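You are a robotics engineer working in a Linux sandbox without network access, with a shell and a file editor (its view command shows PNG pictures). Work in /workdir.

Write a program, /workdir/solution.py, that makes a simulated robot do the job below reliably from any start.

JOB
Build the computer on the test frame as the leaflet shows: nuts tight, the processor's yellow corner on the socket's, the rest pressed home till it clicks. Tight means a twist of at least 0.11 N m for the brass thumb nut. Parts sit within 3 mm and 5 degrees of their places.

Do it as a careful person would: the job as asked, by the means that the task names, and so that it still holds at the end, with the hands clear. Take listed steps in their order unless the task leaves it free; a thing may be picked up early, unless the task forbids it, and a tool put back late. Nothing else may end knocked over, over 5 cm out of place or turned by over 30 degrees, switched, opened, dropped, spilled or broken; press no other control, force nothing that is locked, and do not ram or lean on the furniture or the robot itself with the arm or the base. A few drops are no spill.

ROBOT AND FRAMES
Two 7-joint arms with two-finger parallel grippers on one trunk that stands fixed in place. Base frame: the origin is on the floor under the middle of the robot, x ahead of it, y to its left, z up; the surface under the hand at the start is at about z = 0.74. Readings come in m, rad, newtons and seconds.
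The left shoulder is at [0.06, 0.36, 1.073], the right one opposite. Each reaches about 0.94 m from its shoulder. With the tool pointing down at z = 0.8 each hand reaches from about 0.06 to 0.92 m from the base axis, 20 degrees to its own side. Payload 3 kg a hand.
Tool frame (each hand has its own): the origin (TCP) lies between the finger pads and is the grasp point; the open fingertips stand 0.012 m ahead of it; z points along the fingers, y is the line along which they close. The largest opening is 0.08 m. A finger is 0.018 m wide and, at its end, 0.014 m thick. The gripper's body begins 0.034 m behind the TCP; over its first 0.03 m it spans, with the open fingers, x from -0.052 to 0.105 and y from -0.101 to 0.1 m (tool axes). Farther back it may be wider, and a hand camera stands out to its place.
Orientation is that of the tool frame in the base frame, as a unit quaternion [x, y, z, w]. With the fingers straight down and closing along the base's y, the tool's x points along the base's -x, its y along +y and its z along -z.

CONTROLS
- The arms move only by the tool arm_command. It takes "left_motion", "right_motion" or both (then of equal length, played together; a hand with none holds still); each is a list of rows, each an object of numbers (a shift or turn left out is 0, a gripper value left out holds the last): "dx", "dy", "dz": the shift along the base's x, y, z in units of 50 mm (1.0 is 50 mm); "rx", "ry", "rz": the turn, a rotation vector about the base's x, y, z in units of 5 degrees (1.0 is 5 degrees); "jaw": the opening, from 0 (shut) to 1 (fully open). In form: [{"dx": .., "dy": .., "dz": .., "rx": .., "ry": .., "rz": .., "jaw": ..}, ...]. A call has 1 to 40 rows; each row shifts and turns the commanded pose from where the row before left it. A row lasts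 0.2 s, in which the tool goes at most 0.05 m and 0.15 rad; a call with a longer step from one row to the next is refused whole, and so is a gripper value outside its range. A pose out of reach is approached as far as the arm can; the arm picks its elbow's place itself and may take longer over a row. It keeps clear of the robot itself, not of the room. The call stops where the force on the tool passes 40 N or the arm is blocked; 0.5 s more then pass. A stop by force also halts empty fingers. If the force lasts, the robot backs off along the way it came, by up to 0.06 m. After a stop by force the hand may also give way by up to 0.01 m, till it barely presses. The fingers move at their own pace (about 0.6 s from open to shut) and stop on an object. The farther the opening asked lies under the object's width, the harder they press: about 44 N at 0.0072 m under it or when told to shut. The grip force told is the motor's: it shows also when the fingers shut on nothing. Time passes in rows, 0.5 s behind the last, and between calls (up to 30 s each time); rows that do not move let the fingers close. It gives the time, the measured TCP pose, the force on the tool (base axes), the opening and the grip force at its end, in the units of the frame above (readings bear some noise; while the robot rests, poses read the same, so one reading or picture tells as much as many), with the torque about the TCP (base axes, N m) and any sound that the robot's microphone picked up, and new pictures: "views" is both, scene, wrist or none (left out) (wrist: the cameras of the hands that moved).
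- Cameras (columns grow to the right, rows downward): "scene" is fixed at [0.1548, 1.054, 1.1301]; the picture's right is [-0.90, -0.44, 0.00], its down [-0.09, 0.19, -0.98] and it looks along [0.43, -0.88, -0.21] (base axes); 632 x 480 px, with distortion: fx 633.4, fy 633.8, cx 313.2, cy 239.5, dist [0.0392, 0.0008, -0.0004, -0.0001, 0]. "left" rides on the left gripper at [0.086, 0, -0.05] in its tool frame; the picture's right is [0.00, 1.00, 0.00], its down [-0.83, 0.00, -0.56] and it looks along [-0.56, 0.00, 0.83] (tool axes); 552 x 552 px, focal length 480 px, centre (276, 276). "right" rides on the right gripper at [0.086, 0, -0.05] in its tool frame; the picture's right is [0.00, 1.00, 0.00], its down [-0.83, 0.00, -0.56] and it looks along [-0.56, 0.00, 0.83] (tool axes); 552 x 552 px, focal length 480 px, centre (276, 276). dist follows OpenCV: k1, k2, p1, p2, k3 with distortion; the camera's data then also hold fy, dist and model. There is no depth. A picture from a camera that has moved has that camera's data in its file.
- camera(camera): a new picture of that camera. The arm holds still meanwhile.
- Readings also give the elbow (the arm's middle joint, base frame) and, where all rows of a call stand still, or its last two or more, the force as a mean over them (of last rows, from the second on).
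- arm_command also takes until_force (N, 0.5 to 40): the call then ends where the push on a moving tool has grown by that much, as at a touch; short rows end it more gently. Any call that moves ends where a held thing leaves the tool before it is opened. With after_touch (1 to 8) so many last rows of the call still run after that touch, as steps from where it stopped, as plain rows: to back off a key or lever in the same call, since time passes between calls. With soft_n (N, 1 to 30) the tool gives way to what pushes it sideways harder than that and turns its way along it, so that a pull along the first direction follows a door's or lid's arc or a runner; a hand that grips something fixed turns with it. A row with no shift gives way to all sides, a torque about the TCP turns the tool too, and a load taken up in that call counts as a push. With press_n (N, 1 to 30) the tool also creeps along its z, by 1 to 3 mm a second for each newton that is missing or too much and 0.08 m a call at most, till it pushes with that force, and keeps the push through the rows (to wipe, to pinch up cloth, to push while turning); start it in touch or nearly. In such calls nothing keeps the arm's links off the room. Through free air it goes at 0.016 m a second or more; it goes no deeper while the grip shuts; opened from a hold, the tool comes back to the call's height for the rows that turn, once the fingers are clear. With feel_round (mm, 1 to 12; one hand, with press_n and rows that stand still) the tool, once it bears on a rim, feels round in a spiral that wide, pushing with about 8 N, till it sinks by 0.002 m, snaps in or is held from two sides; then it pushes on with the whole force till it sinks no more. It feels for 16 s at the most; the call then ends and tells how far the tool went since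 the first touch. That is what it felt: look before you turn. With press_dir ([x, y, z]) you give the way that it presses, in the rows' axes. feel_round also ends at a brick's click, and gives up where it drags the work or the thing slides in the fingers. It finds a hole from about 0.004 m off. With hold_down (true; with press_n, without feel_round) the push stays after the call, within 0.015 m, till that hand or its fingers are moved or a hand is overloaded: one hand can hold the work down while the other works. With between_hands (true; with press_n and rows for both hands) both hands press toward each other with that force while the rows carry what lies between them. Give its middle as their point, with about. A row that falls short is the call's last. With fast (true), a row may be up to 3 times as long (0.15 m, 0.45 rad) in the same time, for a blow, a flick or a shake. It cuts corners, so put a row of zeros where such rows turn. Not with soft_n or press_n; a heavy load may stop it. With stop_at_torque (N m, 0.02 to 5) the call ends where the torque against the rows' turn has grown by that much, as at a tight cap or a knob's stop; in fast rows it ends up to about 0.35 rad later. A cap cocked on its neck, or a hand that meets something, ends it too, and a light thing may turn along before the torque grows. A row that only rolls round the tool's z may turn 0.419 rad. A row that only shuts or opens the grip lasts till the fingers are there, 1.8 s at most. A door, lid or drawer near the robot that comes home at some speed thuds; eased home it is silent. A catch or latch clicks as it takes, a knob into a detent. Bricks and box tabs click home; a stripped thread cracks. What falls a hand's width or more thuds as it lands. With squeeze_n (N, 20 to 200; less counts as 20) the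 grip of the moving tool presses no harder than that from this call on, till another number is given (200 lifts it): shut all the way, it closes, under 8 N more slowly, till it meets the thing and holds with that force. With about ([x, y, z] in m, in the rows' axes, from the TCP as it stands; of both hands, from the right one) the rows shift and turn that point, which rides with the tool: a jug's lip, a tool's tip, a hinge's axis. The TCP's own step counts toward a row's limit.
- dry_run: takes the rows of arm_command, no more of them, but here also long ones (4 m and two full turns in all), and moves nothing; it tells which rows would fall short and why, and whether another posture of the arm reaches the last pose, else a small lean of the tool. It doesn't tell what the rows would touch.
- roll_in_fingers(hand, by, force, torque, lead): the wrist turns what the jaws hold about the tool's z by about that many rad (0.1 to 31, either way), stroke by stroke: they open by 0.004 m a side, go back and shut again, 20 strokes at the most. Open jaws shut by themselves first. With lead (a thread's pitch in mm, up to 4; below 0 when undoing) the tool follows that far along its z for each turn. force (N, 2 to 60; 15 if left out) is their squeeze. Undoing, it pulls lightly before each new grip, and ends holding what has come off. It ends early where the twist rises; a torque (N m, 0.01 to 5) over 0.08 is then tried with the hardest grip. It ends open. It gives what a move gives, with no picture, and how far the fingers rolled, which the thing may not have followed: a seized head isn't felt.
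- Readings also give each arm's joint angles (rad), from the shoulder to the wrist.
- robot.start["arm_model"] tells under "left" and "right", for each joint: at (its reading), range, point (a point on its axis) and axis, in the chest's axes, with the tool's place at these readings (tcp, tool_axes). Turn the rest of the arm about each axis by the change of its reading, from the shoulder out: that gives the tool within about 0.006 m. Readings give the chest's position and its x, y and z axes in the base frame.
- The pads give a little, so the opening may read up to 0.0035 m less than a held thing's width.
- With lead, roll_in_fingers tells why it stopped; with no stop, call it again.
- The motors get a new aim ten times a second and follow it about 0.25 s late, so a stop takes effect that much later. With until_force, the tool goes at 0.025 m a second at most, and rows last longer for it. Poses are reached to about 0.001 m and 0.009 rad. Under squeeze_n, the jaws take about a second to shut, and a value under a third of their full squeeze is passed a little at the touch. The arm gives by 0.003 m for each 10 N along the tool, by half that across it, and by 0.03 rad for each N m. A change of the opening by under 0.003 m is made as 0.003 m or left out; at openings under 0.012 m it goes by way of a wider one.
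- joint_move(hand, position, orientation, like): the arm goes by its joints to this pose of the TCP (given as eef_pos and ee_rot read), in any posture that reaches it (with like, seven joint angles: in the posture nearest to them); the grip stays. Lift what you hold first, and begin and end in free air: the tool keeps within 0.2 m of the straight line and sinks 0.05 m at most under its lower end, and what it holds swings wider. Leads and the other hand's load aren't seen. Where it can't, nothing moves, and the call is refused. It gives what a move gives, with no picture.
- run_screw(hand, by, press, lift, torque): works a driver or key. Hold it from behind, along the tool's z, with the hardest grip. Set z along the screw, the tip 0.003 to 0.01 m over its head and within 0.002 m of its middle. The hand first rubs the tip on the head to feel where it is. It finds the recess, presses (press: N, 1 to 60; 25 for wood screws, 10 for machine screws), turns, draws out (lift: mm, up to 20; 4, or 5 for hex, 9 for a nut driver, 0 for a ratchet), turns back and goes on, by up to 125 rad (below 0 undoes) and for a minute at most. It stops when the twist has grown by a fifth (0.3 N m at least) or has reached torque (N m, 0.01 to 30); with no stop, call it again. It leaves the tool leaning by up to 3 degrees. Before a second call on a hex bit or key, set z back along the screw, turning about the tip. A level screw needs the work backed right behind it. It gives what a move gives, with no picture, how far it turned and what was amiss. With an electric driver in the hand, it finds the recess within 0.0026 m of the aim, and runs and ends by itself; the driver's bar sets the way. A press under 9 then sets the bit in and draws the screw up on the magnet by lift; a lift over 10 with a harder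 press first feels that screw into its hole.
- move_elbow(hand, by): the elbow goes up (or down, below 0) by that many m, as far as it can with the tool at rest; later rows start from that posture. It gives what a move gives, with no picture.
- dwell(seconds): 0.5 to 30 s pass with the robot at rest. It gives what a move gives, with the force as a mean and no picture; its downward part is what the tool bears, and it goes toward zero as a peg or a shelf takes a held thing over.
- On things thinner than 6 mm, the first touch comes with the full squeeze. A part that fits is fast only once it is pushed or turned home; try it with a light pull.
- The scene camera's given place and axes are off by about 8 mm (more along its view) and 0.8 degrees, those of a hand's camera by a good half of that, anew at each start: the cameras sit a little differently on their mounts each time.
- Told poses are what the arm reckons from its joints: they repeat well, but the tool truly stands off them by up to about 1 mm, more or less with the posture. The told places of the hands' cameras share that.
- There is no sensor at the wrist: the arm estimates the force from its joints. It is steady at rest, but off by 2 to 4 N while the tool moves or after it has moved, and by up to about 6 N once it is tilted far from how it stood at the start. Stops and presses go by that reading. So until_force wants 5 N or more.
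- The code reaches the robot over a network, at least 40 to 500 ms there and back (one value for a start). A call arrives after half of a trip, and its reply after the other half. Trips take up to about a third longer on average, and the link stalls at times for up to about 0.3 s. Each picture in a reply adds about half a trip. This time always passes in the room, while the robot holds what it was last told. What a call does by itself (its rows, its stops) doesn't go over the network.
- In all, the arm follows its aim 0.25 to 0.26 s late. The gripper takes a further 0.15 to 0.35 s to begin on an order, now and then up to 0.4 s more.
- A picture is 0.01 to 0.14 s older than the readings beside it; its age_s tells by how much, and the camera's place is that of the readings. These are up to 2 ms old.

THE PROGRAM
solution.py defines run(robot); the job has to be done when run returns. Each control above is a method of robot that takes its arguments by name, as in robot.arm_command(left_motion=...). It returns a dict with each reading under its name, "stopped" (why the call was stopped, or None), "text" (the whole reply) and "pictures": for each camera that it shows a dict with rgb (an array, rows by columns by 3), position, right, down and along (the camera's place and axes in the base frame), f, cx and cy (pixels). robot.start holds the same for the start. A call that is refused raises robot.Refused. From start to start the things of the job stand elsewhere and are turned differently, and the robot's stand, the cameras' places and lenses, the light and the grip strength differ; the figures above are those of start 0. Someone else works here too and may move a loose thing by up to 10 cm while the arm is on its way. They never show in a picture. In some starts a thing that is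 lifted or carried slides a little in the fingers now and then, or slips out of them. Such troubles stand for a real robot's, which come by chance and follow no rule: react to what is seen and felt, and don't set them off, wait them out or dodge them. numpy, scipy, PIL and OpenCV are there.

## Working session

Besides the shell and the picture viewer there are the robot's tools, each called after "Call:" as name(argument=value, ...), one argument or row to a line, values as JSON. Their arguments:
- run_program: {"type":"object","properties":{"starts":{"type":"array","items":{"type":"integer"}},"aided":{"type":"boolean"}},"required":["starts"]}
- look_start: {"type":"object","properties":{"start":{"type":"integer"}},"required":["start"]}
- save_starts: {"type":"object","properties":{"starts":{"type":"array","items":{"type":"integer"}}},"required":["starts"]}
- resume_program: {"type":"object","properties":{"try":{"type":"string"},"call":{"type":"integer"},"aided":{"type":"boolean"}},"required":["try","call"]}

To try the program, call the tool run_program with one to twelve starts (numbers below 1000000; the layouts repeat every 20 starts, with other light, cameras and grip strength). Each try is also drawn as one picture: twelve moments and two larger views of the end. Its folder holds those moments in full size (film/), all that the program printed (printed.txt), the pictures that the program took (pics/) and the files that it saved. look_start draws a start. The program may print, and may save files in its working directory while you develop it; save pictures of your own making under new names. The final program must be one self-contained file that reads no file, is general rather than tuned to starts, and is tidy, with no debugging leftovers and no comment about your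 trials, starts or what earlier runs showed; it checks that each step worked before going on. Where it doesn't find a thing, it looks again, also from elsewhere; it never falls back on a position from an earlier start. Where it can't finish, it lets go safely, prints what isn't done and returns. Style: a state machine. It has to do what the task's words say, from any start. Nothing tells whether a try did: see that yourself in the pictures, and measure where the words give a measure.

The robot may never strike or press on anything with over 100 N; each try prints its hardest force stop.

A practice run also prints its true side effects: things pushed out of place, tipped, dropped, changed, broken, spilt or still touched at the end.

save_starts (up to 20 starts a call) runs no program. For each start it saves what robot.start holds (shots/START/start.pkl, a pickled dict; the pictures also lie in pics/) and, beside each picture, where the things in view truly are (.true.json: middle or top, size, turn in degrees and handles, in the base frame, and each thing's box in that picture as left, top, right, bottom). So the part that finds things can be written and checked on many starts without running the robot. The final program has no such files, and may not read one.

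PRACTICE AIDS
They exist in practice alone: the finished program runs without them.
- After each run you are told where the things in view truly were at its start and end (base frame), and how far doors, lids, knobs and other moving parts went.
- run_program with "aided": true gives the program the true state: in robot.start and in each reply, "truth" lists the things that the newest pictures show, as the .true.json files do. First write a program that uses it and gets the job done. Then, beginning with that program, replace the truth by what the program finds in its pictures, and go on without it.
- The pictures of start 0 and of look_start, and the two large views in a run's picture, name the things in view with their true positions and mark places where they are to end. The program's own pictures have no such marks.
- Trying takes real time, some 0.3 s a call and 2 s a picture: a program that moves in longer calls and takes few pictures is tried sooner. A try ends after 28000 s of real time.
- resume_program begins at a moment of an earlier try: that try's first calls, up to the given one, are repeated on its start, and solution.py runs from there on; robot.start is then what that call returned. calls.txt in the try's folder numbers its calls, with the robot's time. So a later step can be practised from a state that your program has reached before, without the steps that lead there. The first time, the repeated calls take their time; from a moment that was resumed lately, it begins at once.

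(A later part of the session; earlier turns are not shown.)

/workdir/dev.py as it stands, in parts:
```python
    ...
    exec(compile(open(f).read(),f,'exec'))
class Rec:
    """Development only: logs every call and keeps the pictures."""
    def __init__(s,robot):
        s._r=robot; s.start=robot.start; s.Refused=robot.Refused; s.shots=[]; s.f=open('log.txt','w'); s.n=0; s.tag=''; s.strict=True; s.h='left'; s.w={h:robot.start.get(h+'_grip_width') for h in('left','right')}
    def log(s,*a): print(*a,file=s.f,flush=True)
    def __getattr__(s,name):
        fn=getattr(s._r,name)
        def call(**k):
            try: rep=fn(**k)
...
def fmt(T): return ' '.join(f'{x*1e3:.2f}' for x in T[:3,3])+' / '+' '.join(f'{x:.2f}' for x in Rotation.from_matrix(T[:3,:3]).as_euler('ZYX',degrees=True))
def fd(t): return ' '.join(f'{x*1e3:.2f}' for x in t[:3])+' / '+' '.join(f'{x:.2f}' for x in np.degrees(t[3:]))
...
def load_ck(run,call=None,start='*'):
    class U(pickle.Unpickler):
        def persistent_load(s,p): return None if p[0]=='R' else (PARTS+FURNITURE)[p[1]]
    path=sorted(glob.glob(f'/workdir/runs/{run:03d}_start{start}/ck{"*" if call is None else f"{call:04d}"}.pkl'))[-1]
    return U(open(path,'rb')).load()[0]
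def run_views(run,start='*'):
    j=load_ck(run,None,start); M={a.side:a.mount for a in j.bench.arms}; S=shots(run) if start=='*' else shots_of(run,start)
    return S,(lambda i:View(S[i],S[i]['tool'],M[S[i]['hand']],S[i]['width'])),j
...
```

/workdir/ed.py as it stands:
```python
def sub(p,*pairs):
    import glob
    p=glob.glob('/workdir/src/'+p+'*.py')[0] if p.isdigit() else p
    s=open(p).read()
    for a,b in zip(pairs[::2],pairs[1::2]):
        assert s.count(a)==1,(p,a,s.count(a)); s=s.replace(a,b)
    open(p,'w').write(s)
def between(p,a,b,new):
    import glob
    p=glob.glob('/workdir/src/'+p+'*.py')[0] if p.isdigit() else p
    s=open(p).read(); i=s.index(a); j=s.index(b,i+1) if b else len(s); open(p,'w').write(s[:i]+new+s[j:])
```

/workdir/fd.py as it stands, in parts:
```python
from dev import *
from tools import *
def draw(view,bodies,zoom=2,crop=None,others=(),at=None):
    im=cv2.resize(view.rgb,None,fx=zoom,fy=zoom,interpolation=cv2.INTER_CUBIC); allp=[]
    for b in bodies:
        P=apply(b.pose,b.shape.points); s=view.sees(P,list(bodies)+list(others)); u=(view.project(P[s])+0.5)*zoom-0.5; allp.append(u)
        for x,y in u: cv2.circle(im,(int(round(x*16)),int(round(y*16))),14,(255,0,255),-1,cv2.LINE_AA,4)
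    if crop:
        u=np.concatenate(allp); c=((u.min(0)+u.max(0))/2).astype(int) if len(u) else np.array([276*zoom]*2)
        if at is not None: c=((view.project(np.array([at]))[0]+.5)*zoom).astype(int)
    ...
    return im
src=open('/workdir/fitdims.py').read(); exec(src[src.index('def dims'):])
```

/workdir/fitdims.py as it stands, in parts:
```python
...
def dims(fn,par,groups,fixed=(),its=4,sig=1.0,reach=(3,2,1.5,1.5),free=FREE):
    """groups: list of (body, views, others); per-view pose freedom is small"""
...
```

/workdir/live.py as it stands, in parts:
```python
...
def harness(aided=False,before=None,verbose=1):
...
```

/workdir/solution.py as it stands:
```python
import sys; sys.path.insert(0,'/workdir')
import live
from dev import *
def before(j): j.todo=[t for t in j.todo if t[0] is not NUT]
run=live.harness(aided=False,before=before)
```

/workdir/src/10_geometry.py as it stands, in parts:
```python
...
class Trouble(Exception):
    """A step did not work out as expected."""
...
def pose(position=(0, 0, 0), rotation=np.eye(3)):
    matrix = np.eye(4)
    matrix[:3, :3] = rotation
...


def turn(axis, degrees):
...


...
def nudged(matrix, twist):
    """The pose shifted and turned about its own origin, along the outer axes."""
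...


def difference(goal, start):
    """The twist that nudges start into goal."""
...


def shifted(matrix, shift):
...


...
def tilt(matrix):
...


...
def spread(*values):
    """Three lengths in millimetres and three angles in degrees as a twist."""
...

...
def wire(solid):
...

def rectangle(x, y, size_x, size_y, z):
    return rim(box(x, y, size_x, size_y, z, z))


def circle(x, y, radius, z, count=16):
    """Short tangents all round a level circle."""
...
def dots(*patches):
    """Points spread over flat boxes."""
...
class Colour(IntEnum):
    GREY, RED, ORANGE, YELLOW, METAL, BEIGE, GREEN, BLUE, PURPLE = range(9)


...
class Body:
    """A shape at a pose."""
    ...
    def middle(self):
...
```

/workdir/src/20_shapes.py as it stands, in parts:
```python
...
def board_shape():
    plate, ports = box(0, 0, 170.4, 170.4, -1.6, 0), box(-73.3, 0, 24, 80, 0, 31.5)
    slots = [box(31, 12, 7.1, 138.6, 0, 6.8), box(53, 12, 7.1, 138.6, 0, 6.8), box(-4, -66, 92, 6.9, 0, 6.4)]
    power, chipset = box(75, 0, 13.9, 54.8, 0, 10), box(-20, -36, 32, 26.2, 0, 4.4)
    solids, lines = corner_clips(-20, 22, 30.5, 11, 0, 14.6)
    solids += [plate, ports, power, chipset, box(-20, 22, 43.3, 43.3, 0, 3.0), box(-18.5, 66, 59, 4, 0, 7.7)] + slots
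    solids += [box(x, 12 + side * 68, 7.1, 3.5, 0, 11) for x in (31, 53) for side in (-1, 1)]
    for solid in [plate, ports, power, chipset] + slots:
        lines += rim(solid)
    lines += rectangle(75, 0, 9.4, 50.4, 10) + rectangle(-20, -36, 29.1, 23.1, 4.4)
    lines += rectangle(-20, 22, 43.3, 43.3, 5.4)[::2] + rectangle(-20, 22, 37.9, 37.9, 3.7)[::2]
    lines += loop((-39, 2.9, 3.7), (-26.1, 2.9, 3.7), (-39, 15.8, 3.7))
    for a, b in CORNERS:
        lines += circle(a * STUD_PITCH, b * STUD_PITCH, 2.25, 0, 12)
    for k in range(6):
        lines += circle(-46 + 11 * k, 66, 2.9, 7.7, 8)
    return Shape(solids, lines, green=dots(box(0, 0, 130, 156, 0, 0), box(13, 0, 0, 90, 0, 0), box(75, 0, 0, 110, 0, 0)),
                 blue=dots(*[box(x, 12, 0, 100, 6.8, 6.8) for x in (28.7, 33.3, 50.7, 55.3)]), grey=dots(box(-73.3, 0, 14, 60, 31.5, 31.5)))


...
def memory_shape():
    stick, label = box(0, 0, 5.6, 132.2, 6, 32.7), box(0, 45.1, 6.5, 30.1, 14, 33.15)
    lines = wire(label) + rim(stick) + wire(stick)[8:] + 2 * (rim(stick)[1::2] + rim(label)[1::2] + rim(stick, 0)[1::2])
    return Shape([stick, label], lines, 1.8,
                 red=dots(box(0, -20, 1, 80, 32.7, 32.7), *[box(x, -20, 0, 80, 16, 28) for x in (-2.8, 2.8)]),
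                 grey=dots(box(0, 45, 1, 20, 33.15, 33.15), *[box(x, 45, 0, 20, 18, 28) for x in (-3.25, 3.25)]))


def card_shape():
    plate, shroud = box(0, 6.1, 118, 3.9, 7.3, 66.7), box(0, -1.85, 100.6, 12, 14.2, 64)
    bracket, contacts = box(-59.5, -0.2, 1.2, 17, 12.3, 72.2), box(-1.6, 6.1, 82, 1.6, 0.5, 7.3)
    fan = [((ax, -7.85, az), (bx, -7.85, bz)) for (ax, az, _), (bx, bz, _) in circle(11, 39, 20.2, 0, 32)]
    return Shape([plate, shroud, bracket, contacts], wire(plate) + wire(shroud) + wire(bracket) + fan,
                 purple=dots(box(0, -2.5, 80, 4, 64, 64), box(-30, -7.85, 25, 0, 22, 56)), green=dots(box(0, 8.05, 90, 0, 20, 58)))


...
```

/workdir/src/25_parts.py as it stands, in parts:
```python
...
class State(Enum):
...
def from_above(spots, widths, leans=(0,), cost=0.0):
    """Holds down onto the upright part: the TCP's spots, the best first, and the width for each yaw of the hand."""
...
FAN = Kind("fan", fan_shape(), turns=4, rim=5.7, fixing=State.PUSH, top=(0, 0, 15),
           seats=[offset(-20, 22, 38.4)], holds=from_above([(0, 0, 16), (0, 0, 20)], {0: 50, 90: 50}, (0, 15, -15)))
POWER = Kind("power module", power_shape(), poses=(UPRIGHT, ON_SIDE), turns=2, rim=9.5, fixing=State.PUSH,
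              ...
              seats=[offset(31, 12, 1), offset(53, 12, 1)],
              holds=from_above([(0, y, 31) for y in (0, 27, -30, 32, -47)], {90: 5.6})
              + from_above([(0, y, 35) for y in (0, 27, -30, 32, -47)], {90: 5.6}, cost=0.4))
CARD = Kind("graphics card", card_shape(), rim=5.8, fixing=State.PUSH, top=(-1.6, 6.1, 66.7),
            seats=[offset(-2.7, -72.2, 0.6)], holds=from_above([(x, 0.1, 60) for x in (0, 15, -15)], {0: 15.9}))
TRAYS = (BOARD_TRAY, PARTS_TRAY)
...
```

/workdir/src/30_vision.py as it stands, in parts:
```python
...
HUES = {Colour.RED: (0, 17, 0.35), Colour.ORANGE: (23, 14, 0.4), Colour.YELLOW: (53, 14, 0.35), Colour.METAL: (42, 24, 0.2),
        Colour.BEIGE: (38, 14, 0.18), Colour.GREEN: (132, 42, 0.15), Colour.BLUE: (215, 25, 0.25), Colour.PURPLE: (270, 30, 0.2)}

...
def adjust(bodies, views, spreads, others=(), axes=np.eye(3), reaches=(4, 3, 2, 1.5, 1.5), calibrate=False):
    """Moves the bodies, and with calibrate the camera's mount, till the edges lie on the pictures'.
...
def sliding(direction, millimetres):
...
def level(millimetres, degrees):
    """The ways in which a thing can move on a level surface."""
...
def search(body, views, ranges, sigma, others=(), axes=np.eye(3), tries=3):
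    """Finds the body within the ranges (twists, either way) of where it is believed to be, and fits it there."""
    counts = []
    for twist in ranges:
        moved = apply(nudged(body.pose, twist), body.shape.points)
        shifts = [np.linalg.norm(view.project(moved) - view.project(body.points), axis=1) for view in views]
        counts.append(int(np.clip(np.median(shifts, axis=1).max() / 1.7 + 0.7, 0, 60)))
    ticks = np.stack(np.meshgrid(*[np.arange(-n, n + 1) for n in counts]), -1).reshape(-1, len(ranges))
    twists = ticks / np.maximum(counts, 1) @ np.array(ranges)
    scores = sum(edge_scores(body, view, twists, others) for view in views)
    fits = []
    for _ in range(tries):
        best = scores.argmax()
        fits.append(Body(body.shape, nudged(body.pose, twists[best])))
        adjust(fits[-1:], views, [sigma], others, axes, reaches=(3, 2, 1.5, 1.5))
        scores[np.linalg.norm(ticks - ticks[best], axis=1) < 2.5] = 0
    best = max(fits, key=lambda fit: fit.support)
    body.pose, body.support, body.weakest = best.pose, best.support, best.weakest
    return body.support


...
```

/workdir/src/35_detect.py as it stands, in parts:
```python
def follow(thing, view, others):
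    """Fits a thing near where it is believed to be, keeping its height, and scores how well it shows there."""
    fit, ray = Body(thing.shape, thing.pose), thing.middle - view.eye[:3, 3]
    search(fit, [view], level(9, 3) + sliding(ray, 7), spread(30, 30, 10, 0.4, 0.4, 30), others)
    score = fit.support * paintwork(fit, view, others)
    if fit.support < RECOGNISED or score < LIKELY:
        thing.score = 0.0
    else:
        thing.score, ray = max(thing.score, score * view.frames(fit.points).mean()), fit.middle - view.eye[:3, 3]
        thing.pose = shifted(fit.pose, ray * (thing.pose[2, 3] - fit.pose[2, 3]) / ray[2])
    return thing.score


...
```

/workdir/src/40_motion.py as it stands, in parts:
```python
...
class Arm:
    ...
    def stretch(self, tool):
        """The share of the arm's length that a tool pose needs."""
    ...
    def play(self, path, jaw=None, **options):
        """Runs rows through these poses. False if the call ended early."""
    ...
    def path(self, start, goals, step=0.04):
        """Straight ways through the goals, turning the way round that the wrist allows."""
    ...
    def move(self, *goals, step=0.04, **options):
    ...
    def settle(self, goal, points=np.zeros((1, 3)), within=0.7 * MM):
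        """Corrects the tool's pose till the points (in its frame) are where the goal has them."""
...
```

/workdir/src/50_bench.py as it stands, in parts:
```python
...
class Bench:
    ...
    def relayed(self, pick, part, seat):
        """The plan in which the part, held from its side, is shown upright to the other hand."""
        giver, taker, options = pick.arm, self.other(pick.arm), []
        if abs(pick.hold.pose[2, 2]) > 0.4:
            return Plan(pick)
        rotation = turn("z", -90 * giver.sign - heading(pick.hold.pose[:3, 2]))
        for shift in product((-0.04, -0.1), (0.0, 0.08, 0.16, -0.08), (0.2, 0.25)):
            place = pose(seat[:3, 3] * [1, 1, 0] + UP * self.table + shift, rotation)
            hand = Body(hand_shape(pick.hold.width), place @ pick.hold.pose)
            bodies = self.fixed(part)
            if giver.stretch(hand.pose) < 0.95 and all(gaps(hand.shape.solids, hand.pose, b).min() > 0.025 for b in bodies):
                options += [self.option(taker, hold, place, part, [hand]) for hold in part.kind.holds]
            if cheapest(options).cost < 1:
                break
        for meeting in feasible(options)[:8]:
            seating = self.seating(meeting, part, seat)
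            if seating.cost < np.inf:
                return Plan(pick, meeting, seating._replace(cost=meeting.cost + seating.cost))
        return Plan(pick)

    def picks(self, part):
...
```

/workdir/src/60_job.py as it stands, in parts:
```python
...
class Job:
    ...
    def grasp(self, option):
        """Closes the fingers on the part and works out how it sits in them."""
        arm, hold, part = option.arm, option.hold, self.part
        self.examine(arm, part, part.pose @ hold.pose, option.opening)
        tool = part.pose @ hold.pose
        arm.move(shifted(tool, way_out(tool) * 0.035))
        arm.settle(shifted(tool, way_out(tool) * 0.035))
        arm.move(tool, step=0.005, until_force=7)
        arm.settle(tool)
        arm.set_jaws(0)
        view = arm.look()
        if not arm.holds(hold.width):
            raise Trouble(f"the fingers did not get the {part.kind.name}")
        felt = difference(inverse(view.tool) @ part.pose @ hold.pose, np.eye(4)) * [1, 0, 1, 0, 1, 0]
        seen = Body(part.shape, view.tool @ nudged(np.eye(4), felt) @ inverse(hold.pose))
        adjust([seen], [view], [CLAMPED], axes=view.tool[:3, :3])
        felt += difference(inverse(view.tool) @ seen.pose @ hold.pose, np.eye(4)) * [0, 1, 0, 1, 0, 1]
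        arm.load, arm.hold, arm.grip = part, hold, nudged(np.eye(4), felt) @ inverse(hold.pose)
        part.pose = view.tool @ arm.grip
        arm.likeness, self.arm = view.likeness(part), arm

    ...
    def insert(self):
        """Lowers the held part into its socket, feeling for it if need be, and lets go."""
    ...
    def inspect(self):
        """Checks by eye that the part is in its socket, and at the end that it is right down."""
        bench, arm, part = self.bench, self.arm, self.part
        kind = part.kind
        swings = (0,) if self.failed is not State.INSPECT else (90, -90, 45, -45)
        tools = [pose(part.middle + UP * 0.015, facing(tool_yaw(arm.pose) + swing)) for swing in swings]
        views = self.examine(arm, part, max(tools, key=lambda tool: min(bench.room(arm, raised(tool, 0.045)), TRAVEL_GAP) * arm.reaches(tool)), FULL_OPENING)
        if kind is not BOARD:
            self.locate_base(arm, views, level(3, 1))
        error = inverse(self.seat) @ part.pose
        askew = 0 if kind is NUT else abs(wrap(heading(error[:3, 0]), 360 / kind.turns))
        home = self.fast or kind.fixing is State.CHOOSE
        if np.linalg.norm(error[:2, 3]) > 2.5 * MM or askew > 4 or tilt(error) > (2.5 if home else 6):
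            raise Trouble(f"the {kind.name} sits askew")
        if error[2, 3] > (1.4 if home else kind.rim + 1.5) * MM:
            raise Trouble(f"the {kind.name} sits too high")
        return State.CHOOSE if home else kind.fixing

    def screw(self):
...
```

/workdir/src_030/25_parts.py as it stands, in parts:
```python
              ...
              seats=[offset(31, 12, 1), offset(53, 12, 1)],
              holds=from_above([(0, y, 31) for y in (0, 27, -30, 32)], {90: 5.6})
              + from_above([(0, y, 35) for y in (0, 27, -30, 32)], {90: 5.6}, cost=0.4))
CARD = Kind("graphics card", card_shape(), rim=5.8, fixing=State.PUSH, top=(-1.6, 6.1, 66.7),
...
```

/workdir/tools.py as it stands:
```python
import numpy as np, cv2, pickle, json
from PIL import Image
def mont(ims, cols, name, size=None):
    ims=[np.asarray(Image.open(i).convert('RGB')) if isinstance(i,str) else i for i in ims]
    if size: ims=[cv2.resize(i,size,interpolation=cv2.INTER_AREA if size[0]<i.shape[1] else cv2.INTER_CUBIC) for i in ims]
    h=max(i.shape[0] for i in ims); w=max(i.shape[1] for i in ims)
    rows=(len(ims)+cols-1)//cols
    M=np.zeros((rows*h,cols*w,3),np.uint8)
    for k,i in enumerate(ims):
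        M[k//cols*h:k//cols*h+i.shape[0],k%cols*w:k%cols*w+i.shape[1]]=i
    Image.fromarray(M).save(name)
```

```bash
cd /workdir && cat > fitcard.py <<'E'
from fd import *
import dev
_S=Shape
def Shape(solids,lines,step=2.0):
    s=_S(solids,lines,step); L=np.array(lines,float); s.line=np.concatenate([[k]*max(1,int(np.linalg.norm(b-a)/step+.01)) for k,(a,b) in enumerate(L)]); return s
exec(src[src.index('def dims'):])
def card(px0=-59,px1=59,py0=4.15,py1=8.05,pz0=7.3,pz1=66.7,sx0=-50.3,sx1=50.3,sy0=-8.6,sz0=14.2,sz1=64,bx0=-60.1,by0=-8.7,by1=8.3,bz0=12.3,bz1=72.2,fx=11,fz=39,fr=20.2):
    plate=np.array([[px0,py0,pz0],[px1,py1,pz1]]); shroud=np.array([[sx0,sy0,sz0],[sx1,py0,sz1]]); br=np.array([[bx0,by0,bz0],[bx0+1.2,by1,bz1]])
    fan=[((ax,sy0,az),(bx,sy0,bz)) for (ax,az,_),(bx,bz,_) in circle(fx,fz,fr,0,32)]
    return [plate,shroud,br],wire(plate)+wire(shroud)+wire(br)+fan
import inspect
par={k:v.default for k,v in inspect.signature(card).parameters.items()}
groups=[]; sh=Shape(*card())
for st in (34,35,36):
    S,V,j=run_views(33,st); L=open(f'runs/033_start{st}/log.txt').read().split('\n')
    for n,l in enumerate(L):
        if 'examine graphics card 2v' in l and 'examine graphics card 2v' in L[n-1]:
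            ids=[int(x.split()[2]) for x in L[:n] if ' shot ' in x][-2:]
            a=l.split('@')[1].split(' d ')[0].replace('/','').split(); a=list(map(float,a))
            b=Body(sh,pose(np.array(a[:3])*MM,Rotation.from_euler('ZYX',a[3:],degrees=True).as_matrix())); vs=[V(i) for i in ids]
            p=b.pose; search(b,vs,sliding(b.pose[:3,0],4)+sliding(UP,2),FREE,tries=6); print(st,ids,S[ids[0]]['tag'],fd(difference(b.pose,p)),round(b.support,2)); groups.append((b,vs,()))
par,stat=dims(card,par,groups,fixed=('px1','py1','pz1'),its=6,sig=1.5,reach=(4,3,2,1.5))
L=np.array(card(**par)[1])
for k in range(36):
    if stat[k,0]>10: print(k,L[k].round(1).tolist(),int(stat[k,0]),(stat[k,1]/stat[k,0]).round(2))
print('fan',stat[36:,0].sum(),stat[36:,1].sum()/stat[36:,0].sum())
mont([draw(v,[b],2,800) for b,vs,_ in groups[:6] for v in vs],4,'m.png',(480,480))
E
python3 fitcard.py
```

```text
34 [121, 122] pick:graphics card 0.43 0.60 -1.15 / 0.04 -0.22 -0.00 0.41
34 [126, 127] inspect:graphics card 0.43 -0.12 -0.10 / -0.08 -0.29 -0.19 0.36
35 [137, 138] pick:graphics card 0.54 0.44 -0.38 / 0.08 -0.42 -0.07 0.44
35 [142, 143] inspect:graphics card 0.41 0.75 -0.83 / 0.31 -0.26 0.15 0.42
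36 [175, 176] pick:graphics card -0.08 0.19 0.89 / -0.03 0.04 0.07 0.57
36 [180, 181] inspect:graphics card -0.15 -2.46 1.50 / -0.12 -0.25 -0.04 0.48
36 [183, 184] inspect:graphics card 0.28 1.77 1.10 / 0.04 -0.02 0.06 0.46
px0=-58.46(±0.46) py0=4.16 pz0=7.79(±0.36) sx0=-50.66(±0.35) sx1=50.04 sy0=-8.47 sz0=14.45(±0.22) sz1=63.69 bx0=-60.10(±0.39) by0=-8.58 by1=8.26 bz0=13.38(±0.44) bz1=72.06(±0.16) fx=10.10(±0.19) fz=38.08(±0.21) fr=20.92 | support [0.47, 0.26, 0.35, 0.31, 0.57, 0.48, 0.44]
0 [[-58.5, 8.0, 66.7], [-58.5, 4.2, 66.7]] 11 0.27
1 [[-58.5, 4.2, 66.7], [59.0, 4.2, 66.7]] 795 0.5
2 [[59.0, 4.2, 66.7], [59.0, 8.0, 66.7]] 14 0.48
3 [[59.0, 8.0, 66.7], [-58.5, 8.0, 66.7]] 802 0.55
5 [[-58.5, 4.2, 7.8], [59.0, 4.2, 7.8]] 67 0.39
6 [[59.0, 4.2, 7.8], [59.0, 8.0, 7.8]] 14 0.2
7 [[59.0, 8.0, 7.8], [-58.5, 8.0, 7.8]] 58 0.6
8 [[-58.5, 8.0, 66.7], [-58.5, 8.0, 7.8]] 35 0.32
9 [[-58.5, 4.2, 66.7], [-58.5, 4.2, 7.8]] 48 0.42
10 [[59.0, 4.2, 66.7], [59.0, 4.2, 7.8]] 406 0.35
11 [[59.0, 8.0, 66.7], [59.0, 8.0, 7.8]] 406 0.48
12 [[-50.7, 4.2, 63.7], [-50.7, -8.5, 63.7]] 72 0.38
13 [[-50.7, -8.5, 63.7], [50.0, -8.5, 63.7]] 695 0.34
14 [[50.0, -8.5, 63.7], [50.0, 4.2, 63.7]] 84 0.27
15 [[50.0, 4.2, 63.7], [-50.7, 4.2, 63.7]] 645 0.2
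17 [[-50.7, -8.5, 14.5], [50.0, -8.5, 14.5]] 352 0.67
18 [[50.0, -8.5, 14.5], [50.0, 4.2, 14.5]] 83 0.3
20 [[-50.7, 4.2, 63.7], [-50.7, 4.2, 14.5]] 11 0.28
21 [[-50.7, -8.5, 63.7], [-50.7, -8.5, 14.5]] 170 0.73
22 [[50.0, -8.5, 63.7], [50.0, -8.5, 14.5]] 336 0.35
23 [[50.0, 4.2, 63.7], [50.0, 4.2, 14.5]] 312 0.27
24 [[-60.1, 8.3, 72.1], [-60.1, -8.6, 72.1]] 80 0.64
26 [[-58.9, -8.6, 72.1], [-58.9, 8.3, 72.1]] 80 0.5
27 [[-58.9, 8.3, 72.1], [-60.1, 8.3, 72.1]] 11 0.48
32 [[-60.1, 8.3, 72.1], [-60.1, 8.3, 13.4]] 55 0.52
33 [[-60.1, -8.6, 72.1], [-60.1, -8.6, 13.4]] 221 0.58
34 [[-58.9, -8.6, 72.1], [-58.9, -8.6, 13.4]] 226 0.44
35 [[-58.9, 8.3, 72.1], [-58.9, 8.3, 13.4]] 70 0.53
fan 224.0 0.355810849230914
```

```bash
cd /workdir && cat > e.py <<'E'
from ed import *
sub('20','''                 blue=dots(*[box(x, 12, 0, 100, 6.8, 6.8) for x in (28.7, 33.3, 50.7, 55.3)]), grey=''','''                 grey=''',
'''wire(stick)[8:] + 2 * (rim(stick)[1::2] + rim(label)[1::2] + rim(stick, 0)[1::2])
    return Shape([stick, label], lines, 1.8,''','''wire(stick)[8:] + 7 * across(stick, label)
    return Shape([stick, label], lines, 2.5,''')
between('20','    plate, shroud = box(0, 6.1','                 purple=','''    plate, shroud = box(0, 6.1, 118, 3.9, 7.8, 66.7), box(-0.1, -2.2, 100.4, 12.7, 14.4, 63.8)
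    bracket, contacts = box(-59.5, -0.2, 1.2, 17, 13, 72.1), box(-1.6, 6.1, 82, 1.6, 0.5, 7.8)
    fan = [((ax, -8.55, az), (bx, -8.55, bz)) for (ax, az, _), (bx, bz, _) in circle(10, 38.1, 20.9, 0, 32)]
    lines = wire(plate) + wire(shroud) + wire(bracket) + fan + 6 * across(plate) + 2 * across(shroud)
    return Shape([plate, shroud, bracket, contacts], lines, 3,
''')
sub('20','box(-30, -7.85, 25','box(-30, -8.55, 25')
sub('10','''def rectangle(''','''def across(*solids):
    """The short level edges of long thin boxes: they alone tell where these are along their length."""
    return [(a, b) for solid in solids for a, b in wire(solid)[:8] if np.linalg.norm(np.subtract(a, b)) < 20]


def rectangle(''','GREEN, BLUE, PURPLE = range(9)','GREEN, PURPLE = range(8)')
sub('30',' Colour.BLUE: (215, 25, 0.25),','')
sub('25','[(x, 0.1, 60) for x in (0, 15, -15)], {0: 15.9}','[(x, -0.2, 60) for x in (0, 15, -15)], {0: 17}',
'[(0, 0, 16), (0, 0, 20)]','[(0, 0, 16), (0, 0, 21), (0, 0, 22.5)]',
'''holds=from_above([(0, y, 31) for y in (0, 27, -30, 32, -47)], {90: 5.6})
              + from_above([(0, y, 35) for y in (0, 27, -30, 32, -47)], {90: 5.6}, cost=0.4))''',
'''holds=from_above([(0, y, 31) for y in (0, 27, -30, 32)], {90: 5.6})
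              + from_above([(0, y, 35) for y in (0, 27, -30, 32)] + [(0, -47, 31)], {90: 5.6}, cost=0.4))''')
between('30','    fits = []\n','    best = max(fits','''    picks = []
    for _ in range(tries):
        picks.append(scores.argmax())
        scores[np.linalg.norm(ticks - ticks[picks[-1]], axis=1) < 2.5] = 0
    fits = [Body(body.shape, nudged(body.pose, twist)) for twist in [np.zeros(6), *twists[picks]]]
    for fit in fits:
        adjust([fit], views, [sigma], others, axes, reaches=(3, 2, 1.5, 1.5))
''')
sub('35','''        thing.pose = shifted(fit.pose, ray * (thing.pose[2, 3] - fit.pose[2, 3]) / ray[2])
''','''        shift = fit.middle - thing.middle + ray * (thing.middle[2] - fit.middle[2]) / ray[2]
        thing.pose = nudged(thing.pose, np.r_[shift, 0, 0, difference(fit.pose, thing.pose)[5]])
''','keeping its height, and','keeping its height and tilt, and')
E
python3 e.py; grep -n "across" src/*.py | cut -c1-140; cat > tex.py <<'E'
from fd import *
rng=np.random.default_rng(0)
def pinpoint(thing,views,others=()):
    ray = thing.middle - views[0].eye[:3, 3]
    search(thing, views[:1], level(7, 6) + sliding(ray, 4), spread(30, 30, 3, 0.2, 0.2, 30), others)
    search(thing, views, sliding(ray, 12), UNTILTED, others)
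    search(thing, views, level(5, 0.5), UNTILTED, others)
    tilted = Body(thing.shape, thing.pose)
    adjust([tilted], views, [FREE], others, reaches=(6, 5, 4, 3, 2, 1.5, 1.5))
    if tilted.support > thing.support + 0.05: thing.pose, thing.support, thing.weakest = tilted.pose, tilted.support, tilted.weakest
K={'m':MEMORY,'g':CARD}[sys.argv[1]]
for st in (34,35,36):
    S,V,j=run_views(33,st); L=open(f'runs/033_start{st}/log.txt').read().split('\n')
    for n,l in enumerate(L):
        if f'examine {K.name} 2v' in l and f'examine {K.name} 2v' in L[n-1]:
            ids=[int(x.split()[2]) for x in L[:n] if ' shot ' in x][-2:]
            a=l.split('@')[1].split(' d ')[0].replace('/','').split(); a=list(map(float,a)); vs=[V(i) for i in ids]
            jj=load_ck(33,max(int(f[-8:-4]) for f in glob.glob(f'runs/033_start{st}/ck*') if int(f[-8:-4])<S[ids[0]]['call']),st)
            others=[t for t in jj.bench.things if t.kind in FURNITURE or t is jj.base]
            out=[]
            for k in range(2):
                b=Body(K.shape,pose(np.array(a[:3])*MM+rng.normal(0,.0015,3),turn('z',a[3]))); pinpoint(b,vs,others); out.append(f'{fmt(b.pose)} {b.support:.2f}')
            print(st,S[ids[0]]['tag'][:4],a[:3],' | '.join(out))
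E
(OMP_NUM_THREADS=1 python3 tex.py m > m.txt &  OMP_NUM_THREADS=1 python3 tex.py g > g.txt; wait); cat m.txt g.txt
```

```text
src/10_geometry.py:134:def across(*solids):
src/20_shapes.py:133:    lines = wire(label) + rim(stick) + wire(stick)[8:] + 7 * across(stick, label)
src/20_shapes.py:143:    lines = wire(plate) + wire(shroud) + wire(bracket) + fan + 6 * across(plate) + 2 * across(shroud)
src/30_vision.py:100:        """For each pixel: its ray, the direction across its edge, and that edge's strength."""
src/30_vision.py:109:        rays, across, strength = self.edges()
src/30_vision.py:110:        normals = np.dstack([across, -(across * rays).sum(2)]) @ self.eye[:2, :3].T
src/30_vision.py:117:        rays, across, strength = self.edges()
src/30_vision.py:118:        ridges = cv2.Canny(*cv2.split((across * strength[..., None] * 10000).astype(np.int16)), 400, 700, L2gradient=Tr
src/30_vision.py:126:        shape.points, shape.tangents = points[kept], across[ridges][kept] @ [-eye[:3, 1], eye[:3, 0]]
src/30_vision.py:139:    across = 0
src/30_vision.py:142:        across = across + sample(view.gx, spots) * normal[:, None, :1] + sample(view.gy, spots) * normal[:, None, 1:]
src/30_vision.py:143:    strength = np.linalg.norm(across, axis=2) / 3
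src/30_vision.py:231:        across = xx * along[:, 1] ** 2 - 2 * xy * along[:, 0] * along[:, 1] + yy * along[:, 0] ** 2
src/30_vision.py:232:        scores.append((across ** 2 / ((xx + yy + 0.04 ** 2) * (xx + yy) + 1e-12)).mean(1))
src/50_bench.py:89:        across, unseen = -arm.sign * tool[1, 3] - 0.15, apply(inverse(hold.pose), part.shape.points)[:, 0].max() - 0.07
src/50_bench.py:90:        cost += 0.2 * arm.cramped(tool) + 3 * max(across, 0) + 10 * max(unseen, 0) + self.whim * self.chance.random()
src/50_bench.py:175:        """Takes the hand, with what it holds, up, across and down to the goal, as low as is safe."""
src/50_bench.py:180:            across = [shifted(up, [-detour, 0, 0]), shifted(over, [-detour, 0, 0])] * (detour > 0) + [over]
src/50_bench.py:181:            if all(arm.stretch(p) < 1 and self.room(arm, p, opening) > TRAVEL_GAP for p in [up] + arm.path(up, across)):
src/50_bench.py:185:                arm.move(up, *across, goal, jaw=opening)Traceback (most recent call last):
  File "/workdir/tex.py", line 13, in <module>
    S,V,j=run_views(33,st); L=open(f'runs/033_start{st}/log.txt').read().split('\n')
          ~~~~~~~~~^^^^^^^
  File "/workdir/dev.py", line 54, in run_views
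    j=load_ck(run,None,start); M={a.side:a.mount for a in j.bench.arms}; S=shots(run) if start=='*' else shots_of(run,start)
  File "/workdir/dev.py", line 52, in load_ck
    return U(open(path,'rb')).load()[0]
           ~~~~~~~~~~~~~~~~~~~~~~~^^
    return cls.__new__(cls, value)
           ~~~~~~~~~~~^^^^^^^^^^^^
    raise ve_exc
ValueError: 8 is not a valid Colour
Traceback (most recent call last):
  File "/workdir/tex.py", line 13, in <module>
    S,V,j=run_views(33,st); L=open(f'runs/033_start{st}/log.txt').read().split('\n')
          ~~~~~~~~~^^^^^^^
  File "/workdir/dev.py", line 54, in run_views
    j=load_ck(run,None,start); M={a.side:a.mount for a in j.bench.arms}; S=shots(run) if start=='*' else shots_of(run,start)
  File "/workdir/dev.py", line 52, in load_ck
    return U(open(path,'rb')).load()[0]
           ~~~~~~~~~~~~~~~~~~~~~~~^^
ValueError: 8 is not a valid Colour
```

```bash
cd /workdir && cat > e.py <<'E'
from ed import *
sub('10','def across(','def crosswise(')
sub('20','7 * across(','7 * crosswise(','6 * across(plate) + 2 * across(','6 * crosswise(plate) + 2 * crosswise(')
sub('dev.py','class Rec:','Colour._missing_=classmethod(lambda c,v:c.PURPLE)\nclass Rec:')
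E
python3 e.py; (OMP_NUM_THREADS=1 python3 tex.py m > m.txt &  OMP_NUM_THREADS=1 python3 tex.py g > g.txt; wait); cat m.txt g.txt
```

```text
34 pick [343.73, -298.59, 744.57] 344.02 -298.96 744.41 / -88.75 -0.06 0.18 0.60 | 344.02 -298.96 744.41 / -88.75 -0.06 0.17 0.60
34 insp [399.99, -153.32, 768.85] 397.04 -152.82 769.01 / -97.77 -0.10 0.29 0.39 | 397.09 -152.70 768.96 / -97.75 -0.16 0.30 0.41
34 insp [399.48, -153.43, 765.03] 398.94 -153.51 766.32 / -98.75 0.19 0.30 0.61 | 398.96 -153.50 766.30 / -98.76 0.22 0.32 0.61
34 pick [344.18, -338.35, 744.27] 344.05 -338.55 744.25 / -89.02 -0.08 -0.03 0.56 | 343.91 -338.57 744.95 / -89.00 -0.07 -0.25 0.58
34 insp [395.91, -175.33, 767.51] 395.72 -175.00 767.26 / -98.32 -0.40 -0.18 0.52 | 395.72 -175.01 767.26 / -98.32 -0.40 -0.18 0.52
35 pick [394.83, -326.15, 745.0] 394.59 -326.21 745.11 / -94.44 0.09 -0.19 0.55 | 395.49 -326.25 744.43 / -94.47 0.04 0.02 0.54
35 insp [469.31, -143.18, 769.99] 467.11 -143.31 767.53 / -90.88 -0.75 1.19 0.41 | 468.81 -143.59 770.12 / -90.73 -0.05 0.61 0.36
35 insp [468.34, -142.71, 765.62] 467.48 -143.82 767.08 / -91.17 0.44 0.12 0.67 | 467.48 -143.82 767.08 / -91.16 0.48 0.13 0.66
35 pick [392.94, -366.29, 744.35] 392.64 -366.33 744.16 / -94.34 0.08 -0.05 0.57 | 392.96 -366.33 744.56 / -94.37 0.07 -0.27 0.55
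35 insp [467.84, -166.13, 767.13] 467.71 -166.03 767.89 / -91.27 -0.65 -1.37 0.64 | 467.71 -166.03 767.89 / -91.27 -0.65 -1.38 0.64
35 insp [466.34, -166.66, 768.03] 467.03 -165.62 767.22 / -91.49 0.47 -0.41 0.62 | 467.03 -165.64 767.21 / -91.48 0.45 -0.41 0.62
35 insp [466.55, -165.79, 766.91] 466.58 -165.90 767.08 / -91.39 0.40 -0.72 0.63 | 466.58 -165.90 767.08 / -91.39 0.40 -0.72 0.63
36 pick [580.87, -198.59, 743.35] 580.98 -198.75 743.27 / -87.12 0.32 -0.02 0.58 | 581.01 -198.76 743.29 / -87.12 0.31 0.00 0.58
36 insp [652.54, -52.7, 766.89] 646.78 -52.02 766.61 / -97.19 -0.25 0.26 0.40 | 646.77 -52.01 766.62 / -97.19 -0.24 0.26 0.40
36 insp [646.82, -53.82, 769.8] 646.93 -53.57 770.07 / -97.05 1.05 1.58 0.64 | 646.93 -53.57 770.07 / -97.05 1.05 1.58 0.64
36 insp [648.95, -51.91, 766.85] 648.38 -52.68 766.40 / -98.01 -0.43 0.54 0.61 | 648.38 -52.69 766.40 / -98.01 -0.44 0.54 0.61
36 pick [583.5, -238.68, 743.11] 583.23 -239.06 743.43 / -87.09 0.12 0.05 0.58 | 583.22 -239.05 743.43 / -87.10 0.12 0.04 0.58
36 insp [647.47, -75.17, 768.17] 644.33 -74.77 767.40 / -97.79 -0.39 0.31 0.44 | 644.32 -74.77 767.41 / -97.80 -0.37 0.31 0.44
36 pick [646.58, -73.08, 769.15] 645.85 -72.18 769.89 / -97.64 2.89 1.70 0.51 | 644.82 -72.66 766.95 / -97.35 0.07 0.28 0.36
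36 pick [645.6, -73.98, 769.93] 645.54 -73.03 769.82 / -97.94 3.16 1.67 0.58 | 645.33 -73.46 770.51 / -97.88 3.28 1.25 0.40
36 insp [644.96, -73.24, 767.59] 644.85 -73.06 767.77 / -97.69 0.86 -1.90 0.64 | 644.84 -73.06 767.78 / -97.69 0.85 -1.90 0.64
36 insp [643.77, -73.63, 766.57] 644.47 -72.69 765.64 / -97.57 1.57 -0.38 0.73 | 644.47 -72.69 765.65 / -97.57 1.57 -0.38 0.73
34 pick [504.56, -436.85, 744.73] 504.77 -436.44 742.85 / -88.92 0.18 0.69 0.41 | 504.70 -436.47 742.88 / -88.94 0.14 0.64 0.41
34 insp [319.81, -107.07, 766.62] 320.27 -107.16 765.89 / -98.80 -0.00 -0.22 0.38 | 320.28 -107.15 766.30 / -98.82 0.08 -0.19 0.39
35 pick [543.08, -479.52, 743.64] 543.33 -479.54 743.70 / -94.36 -0.06 0.94 0.44 | 543.18 -479.53 743.31 / -94.30 -0.22 0.76 0.43
35 insp [383.56, -108.69, 766.71] 384.28 -108.24 766.38 / -91.91 0.05 0.05 0.44 | 384.30 -108.34 766.45 / -91.95 -0.02 -0.06 0.44
36 pick [746.91, -331.06, 741.94] 746.66 -331.15 742.63 / -87.25 0.11 0.74 0.53 | 746.66 -331.15 742.63 / -87.25 0.08 0.74 0.53
36 insp [568.79, -3.92, 763.56] 568.62 -6.74 765.44 / -97.76 0.12 0.00 0.49 | 568.61 -6.74 765.42 / -97.77 0.11 -0.01 0.49
36 insp [568.48, -8.1, 763.98] 568.75 -6.65 765.37 / -97.72 0.08 -0.02 0.47 | 568.75 -6.69 765.40 / -97.72 0.05 -0.01 0.47
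```

```bash
cd /workdir && cat > e.py <<'E'
from ed import *
between('60','        home = self.fast or kind.fixing','        return State.CHOOSE if home','''        home = self.fast or kind.fixing is State.CHOOSE
        leeway = 2 if kind.fixing is State.PUSH else 1
        if np.linalg.norm(error[:2, 3]) > 2.5 * MM * leeway or askew > 4 or tilt(error) > (2.5 * leeway if home else 6):
            raise Trouble(f"the {kind.name} sits askew")
        if error[2, 3] > (1.4 * leeway if home else kind.rim + 1.5) * MM:
            raise Trouble(f"the {kind.name} sits too high")
''')
sub('60','''        arm.move(tool, step=0.005, until_force=7)
        arm.settle(tool)
''','''        if arm.play(arm.path(arm.aim, [tool], 0.005), until_force=7):
            arm.settle(tool)
        elif np.linalg.norm(difference(tool, arm.pose)[:3]) > 2 * MM:
            raise Trouble(f"the fingers met something on their way to the {part.kind.name}")
''')
sub('50','if giver.stretch(hand.pose) < 0.95 and','if giver.stretch(hand.pose) < 0.95 and')
E
python3 e.py; cat > stub_full.py <<'E'
import sys; sys.path.insert(0,'/workdir')
import live
run=live.harness(aided=False)
E
cp stub_full.py solution.py; python3 -c "import live"; grep -h -A14 "== hand_over" runs/033_start3[56]/log.txt | grep "^#" | cut -c1-200 | head -12
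```

```text
#370 t=758 r arm_ motion=18 | 413.6 -198.4 954.0 ypr 90.3 0.4 0.2 F [0.7, 0.4, -0.6] T [0.07, 0.0, 0.11] w 51.2/33
#371 t=762 r arm_ motion=17 | 414.0 -198.2 954.1 ypr 125.5 -89.5 -35.6 F [0.8, 2.3, 1.6] T [-0.08, 0.36, 0.16] w 51.2/33
#372 shot 99 right hand_over:power module
#373 t=764 l arm_ motion=3 | 441.4 608.0 1032.6 ypr 0.2 -0.0 0.3 F [-0.8, -0.4, 1.0] T [-0.04, -0.05, -0.11] w 79.8/0
#374 t=771 l arm_ motion=28 | 386.5 -143.6 1033.0 ypr -179.7 0.5 0.5 F [-1.2, -0.4, -0.4] T [0.02, -0.12, -0.1] w 23.3/0
#375 shot 100 left hand_over:power module
#376 t=775 l arm_ motion=7 | 413.0 -187.1 1018.5 ypr -179.7 0.5 0.5 F [-0.1, 0.5, 0.6] T [-0.12, -0.26, 0.0] w 23.3/0
#377 shot 101 left hand_over:power module
#378 t=777 l arm_ motion=2 | 414.9 -188.5 1008.7 ypr 180.0 -0.5 0.2 F [-0.9, 0.3, 0.0] T [-0.11, -0.2, 0.02] w 23.3/0
#317 t=665 r arm_ motion=22 | 587.6 -104.0 953.6 ypr 90.5 0.2 0.2 F [-0.1, 0.3, 0.9] T [0.03, -0.22, -0.31] w 51.2/29
#318 t=669 r arm_ motion=17 | 587.5 -104.0 953.3 ypr 104.2 -89.5 -13.9 F [-2.0, 2.4, -0.5] T [-0.35, 0.04, -0.29] w 51.2/30
#319 shot 85 right hand_over:power module
```

Call:
run_program(
  starts=[40,47,52,53],
)

```text
start 40: the program ran to its end; ended at 2108 s after 826 calls; force stops 1, the hardest at 40 N; side effects: none; picture: runs/034_start40/film.png
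truly, at the start (base frame, m): test frame middle [0.691, -0.006, 0.758], turned -180.0 degrees; mainboard middle [0.622, 0.233, 0.77], turned -88.0 degrees; processor middle [0.548, -0.305, 0.755], turned -92.0 degrees; brass thumb nut middle [0.749, 0.327, 0.752], turned -88.0 degrees; brass thumb nut middle [0.751, 0.272, 0.752], turned -88.0 degrees; brass thumb nut middle [0.753, 0.217, 0.752], turned -88.0 degrees; brass thumb nut middle [0.755, 0.162, 0.752], turned -88.0 degrees; processor heat sink middle [0.546, -0.38, 0.762], turned -92.0 degrees; processor fan middle [0.636, -0.383, 0.751], turned -92.0 degrees; copper chipset cooler middle [0.717, -0.216, 0.752], turned -92.0 degrees; yellow power module middle [0.634, -0.308, 0.761], turned -92.0 degrees; red memory module middle [0.587, -0.201, 0.761], turned -92.0 degrees; red memory module middle [0.586, -0.241, 0.761], turned -92.0 degrees; purple graphics card middle [0.74, -0.347, 0.78], turned -92.0 degrees; black mainboard tray middle [0.651, 0.254, 0.746], turned -88.0 degrees; beige component tray middle [0.639, -0.298, 0.749], turned -92.0 degrees
truly, at the end (base frame, m): test frame middle [0.69, -0.006, 0.758], turned 180.0 degrees; mainboard middle [0.69, -0.006, 0.781], turned -90.0 degrees; brass thumb nut middle [0.613, -0.083, 0.774], turned -103.0 degrees; copper chipset cooler middle [0.654, 0.014, 0.775], turned 90.0 degrees; red memory module middle [0.702, -0.036, 0.783], turned -90.0 degrees; red memory module middle [0.702, -0.059, 0.784], turned -90.0 degrees; beige component tray middle [0.639, -0.298, 0.749], turned -92.0 degrees; black mainboard tray middle [0.651, 0.254, 0.746], turned -88.0 degrees
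The computer is built.

start 47: the program ran to its end; ended at 2946 s after 936 calls; force stops 0; side effects: none; picture: runs/034_start47/film.png
truly, at the start (base frame, m): test frame middle [0.468, -0.014, 0.758], turned -109.0 degrees; mainboard middle [0.417, 0.289, 0.77], turned -111.0 degrees; processor middle [0.354, -0.305, 0.755], turned -90.0 degrees; brass thumb nut middle [0.554, 0.363, 0.752], turned -89.0 degrees; brass thumb nut middle [0.555, 0.308, 0.752], turned -89.0 degrees; brass thumb nut middle [0.557, 0.253, 0.752], turned -89.0 degrees; brass thumb nut middle [0.558, 0.198, 0.752], turned -89.0 degrees; processor heat sink middle [0.355, -0.38, 0.762], turned -90.0 degrees; processor fan middle [0.445, -0.38, 0.751], turned -90.0 degrees; copper chipset cooler middle [0.52, -0.21, 0.752], turned -90.0 degrees; yellow power module middle [0.414, -0.275, 0.75], turned 81.0 degrees; red memory module middle [0.39, -0.2, 0.761], turned -90.0 degrees; red memory module middle [0.39, -0.24, 0.761], turned -90.0 degrees; purple graphics card middle [0.548, -0.34, 0.78], turned -90.0 degrees; black mainboard tray middle [0.456, 0.291, 0.746], turned -89.0 degrees; computer leaflet middle [0.715, -0.037, 0.873], turned -90.0 degrees
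truly, at the end (base frame, m): test frame middle [0.465, -0.013, 0.758], turned -109.0 degrees; mainboard middle [0.466, -0.013, 0.781], turned -109.0 degrees; brass thumb nut middle [0.367, -0.06, 0.774], turned -155.0 degrees; brass thumb nut middle [0.513, -0.111, 0.774], turned -112.0 degrees; brass thumb nut middle [0.564, 0.034, 0.774], turned -135.0 degrees; processor heat sink middle [0.494, -0.001, 0.792], turned -109.0 degrees; processor fan middle [0.494, -0.001, 0.812], turned -109.0 degrees; copper chipset cooler middle [0.439, 0.018, 0.775], turned -109.0 degrees; yellow power module middle [0.441, -0.083, 0.784], turned 71.0 degrees; red memory module middle [0.468, -0.045, 0.783], turned -109.0 degrees; red memory module middle [0.46, -0.067, 0.784], turned -109.0 degrees; purple graphics card middle [0.399, 0.015, 0.803], turned -109.0 degrees; black mainboard tray middle [0.456, 0.291, 0.746], turned -89.0 degrees; beige component tray middle [0.445, -0.295, 0.749], turned -90.0 degrees
The computer is built.

start 52: the program ran to its end; ended at 2268 s after 874 calls; force stops 0; side effects: none; picture: runs/034_start52/film.png
truly, at the start (base frame, m): test frame middle [0.458, -0.004, 0.758], turned -76.0 degrees; mainboard middle [0.413, 0.268, 0.77], turned -89.0 degrees; processor middle [0.349, -0.331, 0.755], turned -87.0 degrees; brass thumb nut middle [0.542, 0.36, 0.752], turned -89.0 degrees; brass thumb nut middle [0.543, 0.305, 0.752], turned -89.0 degrees; brass thumb nut middle [0.543, 0.25, 0.752], turned -89.0 degrees; brass thumb nut middle [0.544, 0.195, 0.752], turned -89.0 degrees; processor heat sink middle [0.353, -0.406, 0.762], turned -87.0 degrees; processor fan middle [0.443, -0.402, 0.751],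 turned -87.0 degrees; copper chipset cooler middle [0.51, -0.229, 0.752], turned -87.0 degrees; yellow power module middle [0.434, -0.327, 0.761], turned -87.0 degrees; red memory module middle [0.38, -0.224, 0.761], turned -87.0 degrees; red memory module middle [0.382, -0.264, 0.761], turned -87.0 degrees; purple graphics card middle [0.544, -0.357, 0.78], turned -87.0 degrees; black mainboard tray middle [0.443, 0.289, 0.746], turned -89.0 degrees; computer leaflet middle [0.717, -0.037, 0.873], turned -92.0 degrees
truly, at the end (base frame, m): test frame middle [0.457, -0.004, 0.758], turned -76.0 degrees; mainboard middle [0.456, -0.003, 0.781], turned -76.0 degrees; brass thumb nut middle [0.4, -0.096, 0.774], turned -89.0 degrees; brass thumb nut middle [0.514, 0.089, 0.774], turned -94.0 degrees; brass thumb nut middle [0.364, 0.053, 0.774], turned -92.0 degrees; processor heat sink middle [0.473, 0.021, 0.792], turned -76.0 degrees; processor fan middle [0.473, 0.021, 0.812], turned -76.0 degrees; copper chipset cooler middle [0.417, 0.008, 0.775], turned 104.0 degrees; yellow power module middle [0.474, -0.076, 0.783], turned -76.0 degrees; red memory module middle [0.475, -0.03, 0.783], turned -76.0 degrees; red memory module middle [0.48, -0.052, 0.783], turned -76.0 degrees; purple graphics card middle [0.385, -0.016, 0.803], turned -76.0 degrees; beige component tray middle [0.439, -0.317, 0.749], turned -87.0 degrees; black mainboard tray middle [0.443, 0.289, 0.746], turned -89.0 degrees
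The computer is built.

start 53: the program ran to its end; ended at 2487 s after 823 calls; force stops 1, the hardest at 40 N; side effects: none; picture: runs/034_start53/film.png
truly, at the start (base frame, m): test frame middle [0.394, -0.174, 0.758], turned -92.0 degrees; mainboard middle [0.364, 0.092, 0.77], turned -92.0 degrees; processor middle [0.303, -0.465, 0.755], turned -91.0 degrees; brass thumb nut middle [0.496, 0.178, 0.752], turned -92.0 degrees; brass thumb nut middle [0.495, 0.123, 0.752], turned -92.0 degrees; brass thumb nut middle [0.493, 0.068, 0.752], turned -92.0 degrees; brass thumb nut middle [0.491, 0.013, 0.752], turned -92.0 degrees; processor heat sink middle [0.303, -0.54, 0.762], turned -91.0 degrees; processor fan middle [0.393, -0.541, 0.751], turned -91.0 degrees; copper chipset cooler middle [0.471, -0.372, 0.752], turned -91.0 degrees; yellow power module middle [0.404, -0.441, 0.75], turned 88.0 degrees; red memory module middle [0.341, -0.361, 0.761], turned -91.0 degrees; red memory module middle [0.34, -0.401, 0.761], turned -91.0 degrees; purple graphics card middle [0.497, -0.503, 0.78], turned -91.0 degrees; computer leaflet middle [0.699, -0.173, 0.873], turned -92.0 degrees; beige component tray middle [0.394, -0.456, 0.749], turned -91.0 degrees
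truly, at the end (base frame, m): test frame middle [0.391, -0.174, 0.758], turned -93.0 degrees; mainboard middle [0.391, -0.174, 0.781], turned -93.0 degrees; brass thumb nut middle [0.31, -0.247, 0.774], turned -72.0 degrees; brass thumb nut middle [0.464, -0.255, 0.774], turned -68.0 degrees; brass thumb nut middle [0.472, -0.102, 0.774], turned -107.0 degrees; brass thumb nut middle [0.319, -0.093, 0.774], turned -109.0 degrees; processor heat sink middle [0.414, -0.155, 0.792], turned -93.0 degrees; processor fan middle [0.414, -0.155, 0.812], turned -93.0 degrees; copper chipset cooler middle [0.357, -0.152, 0.775], turned 87.0 degrees; yellow power module middle [0.404, -0.44, 0.75], turned 85.0 degrees; red memory module middle [0.341, -0.36, 0.761], turned -91.0 degrees; red memory module middle [0.34, -0.4, 0.761], turned -91.0 degrees; purple graphics card middle [0.497, -0.503, 0.78], turned -91.0 degrees; beige component tray middle [0.394, -0.456, 0.749], turned -91.0 degrees
Not done: power module, memory module, memory module, graphics card. Last trouble: there is no place to lay the memory module down.
```

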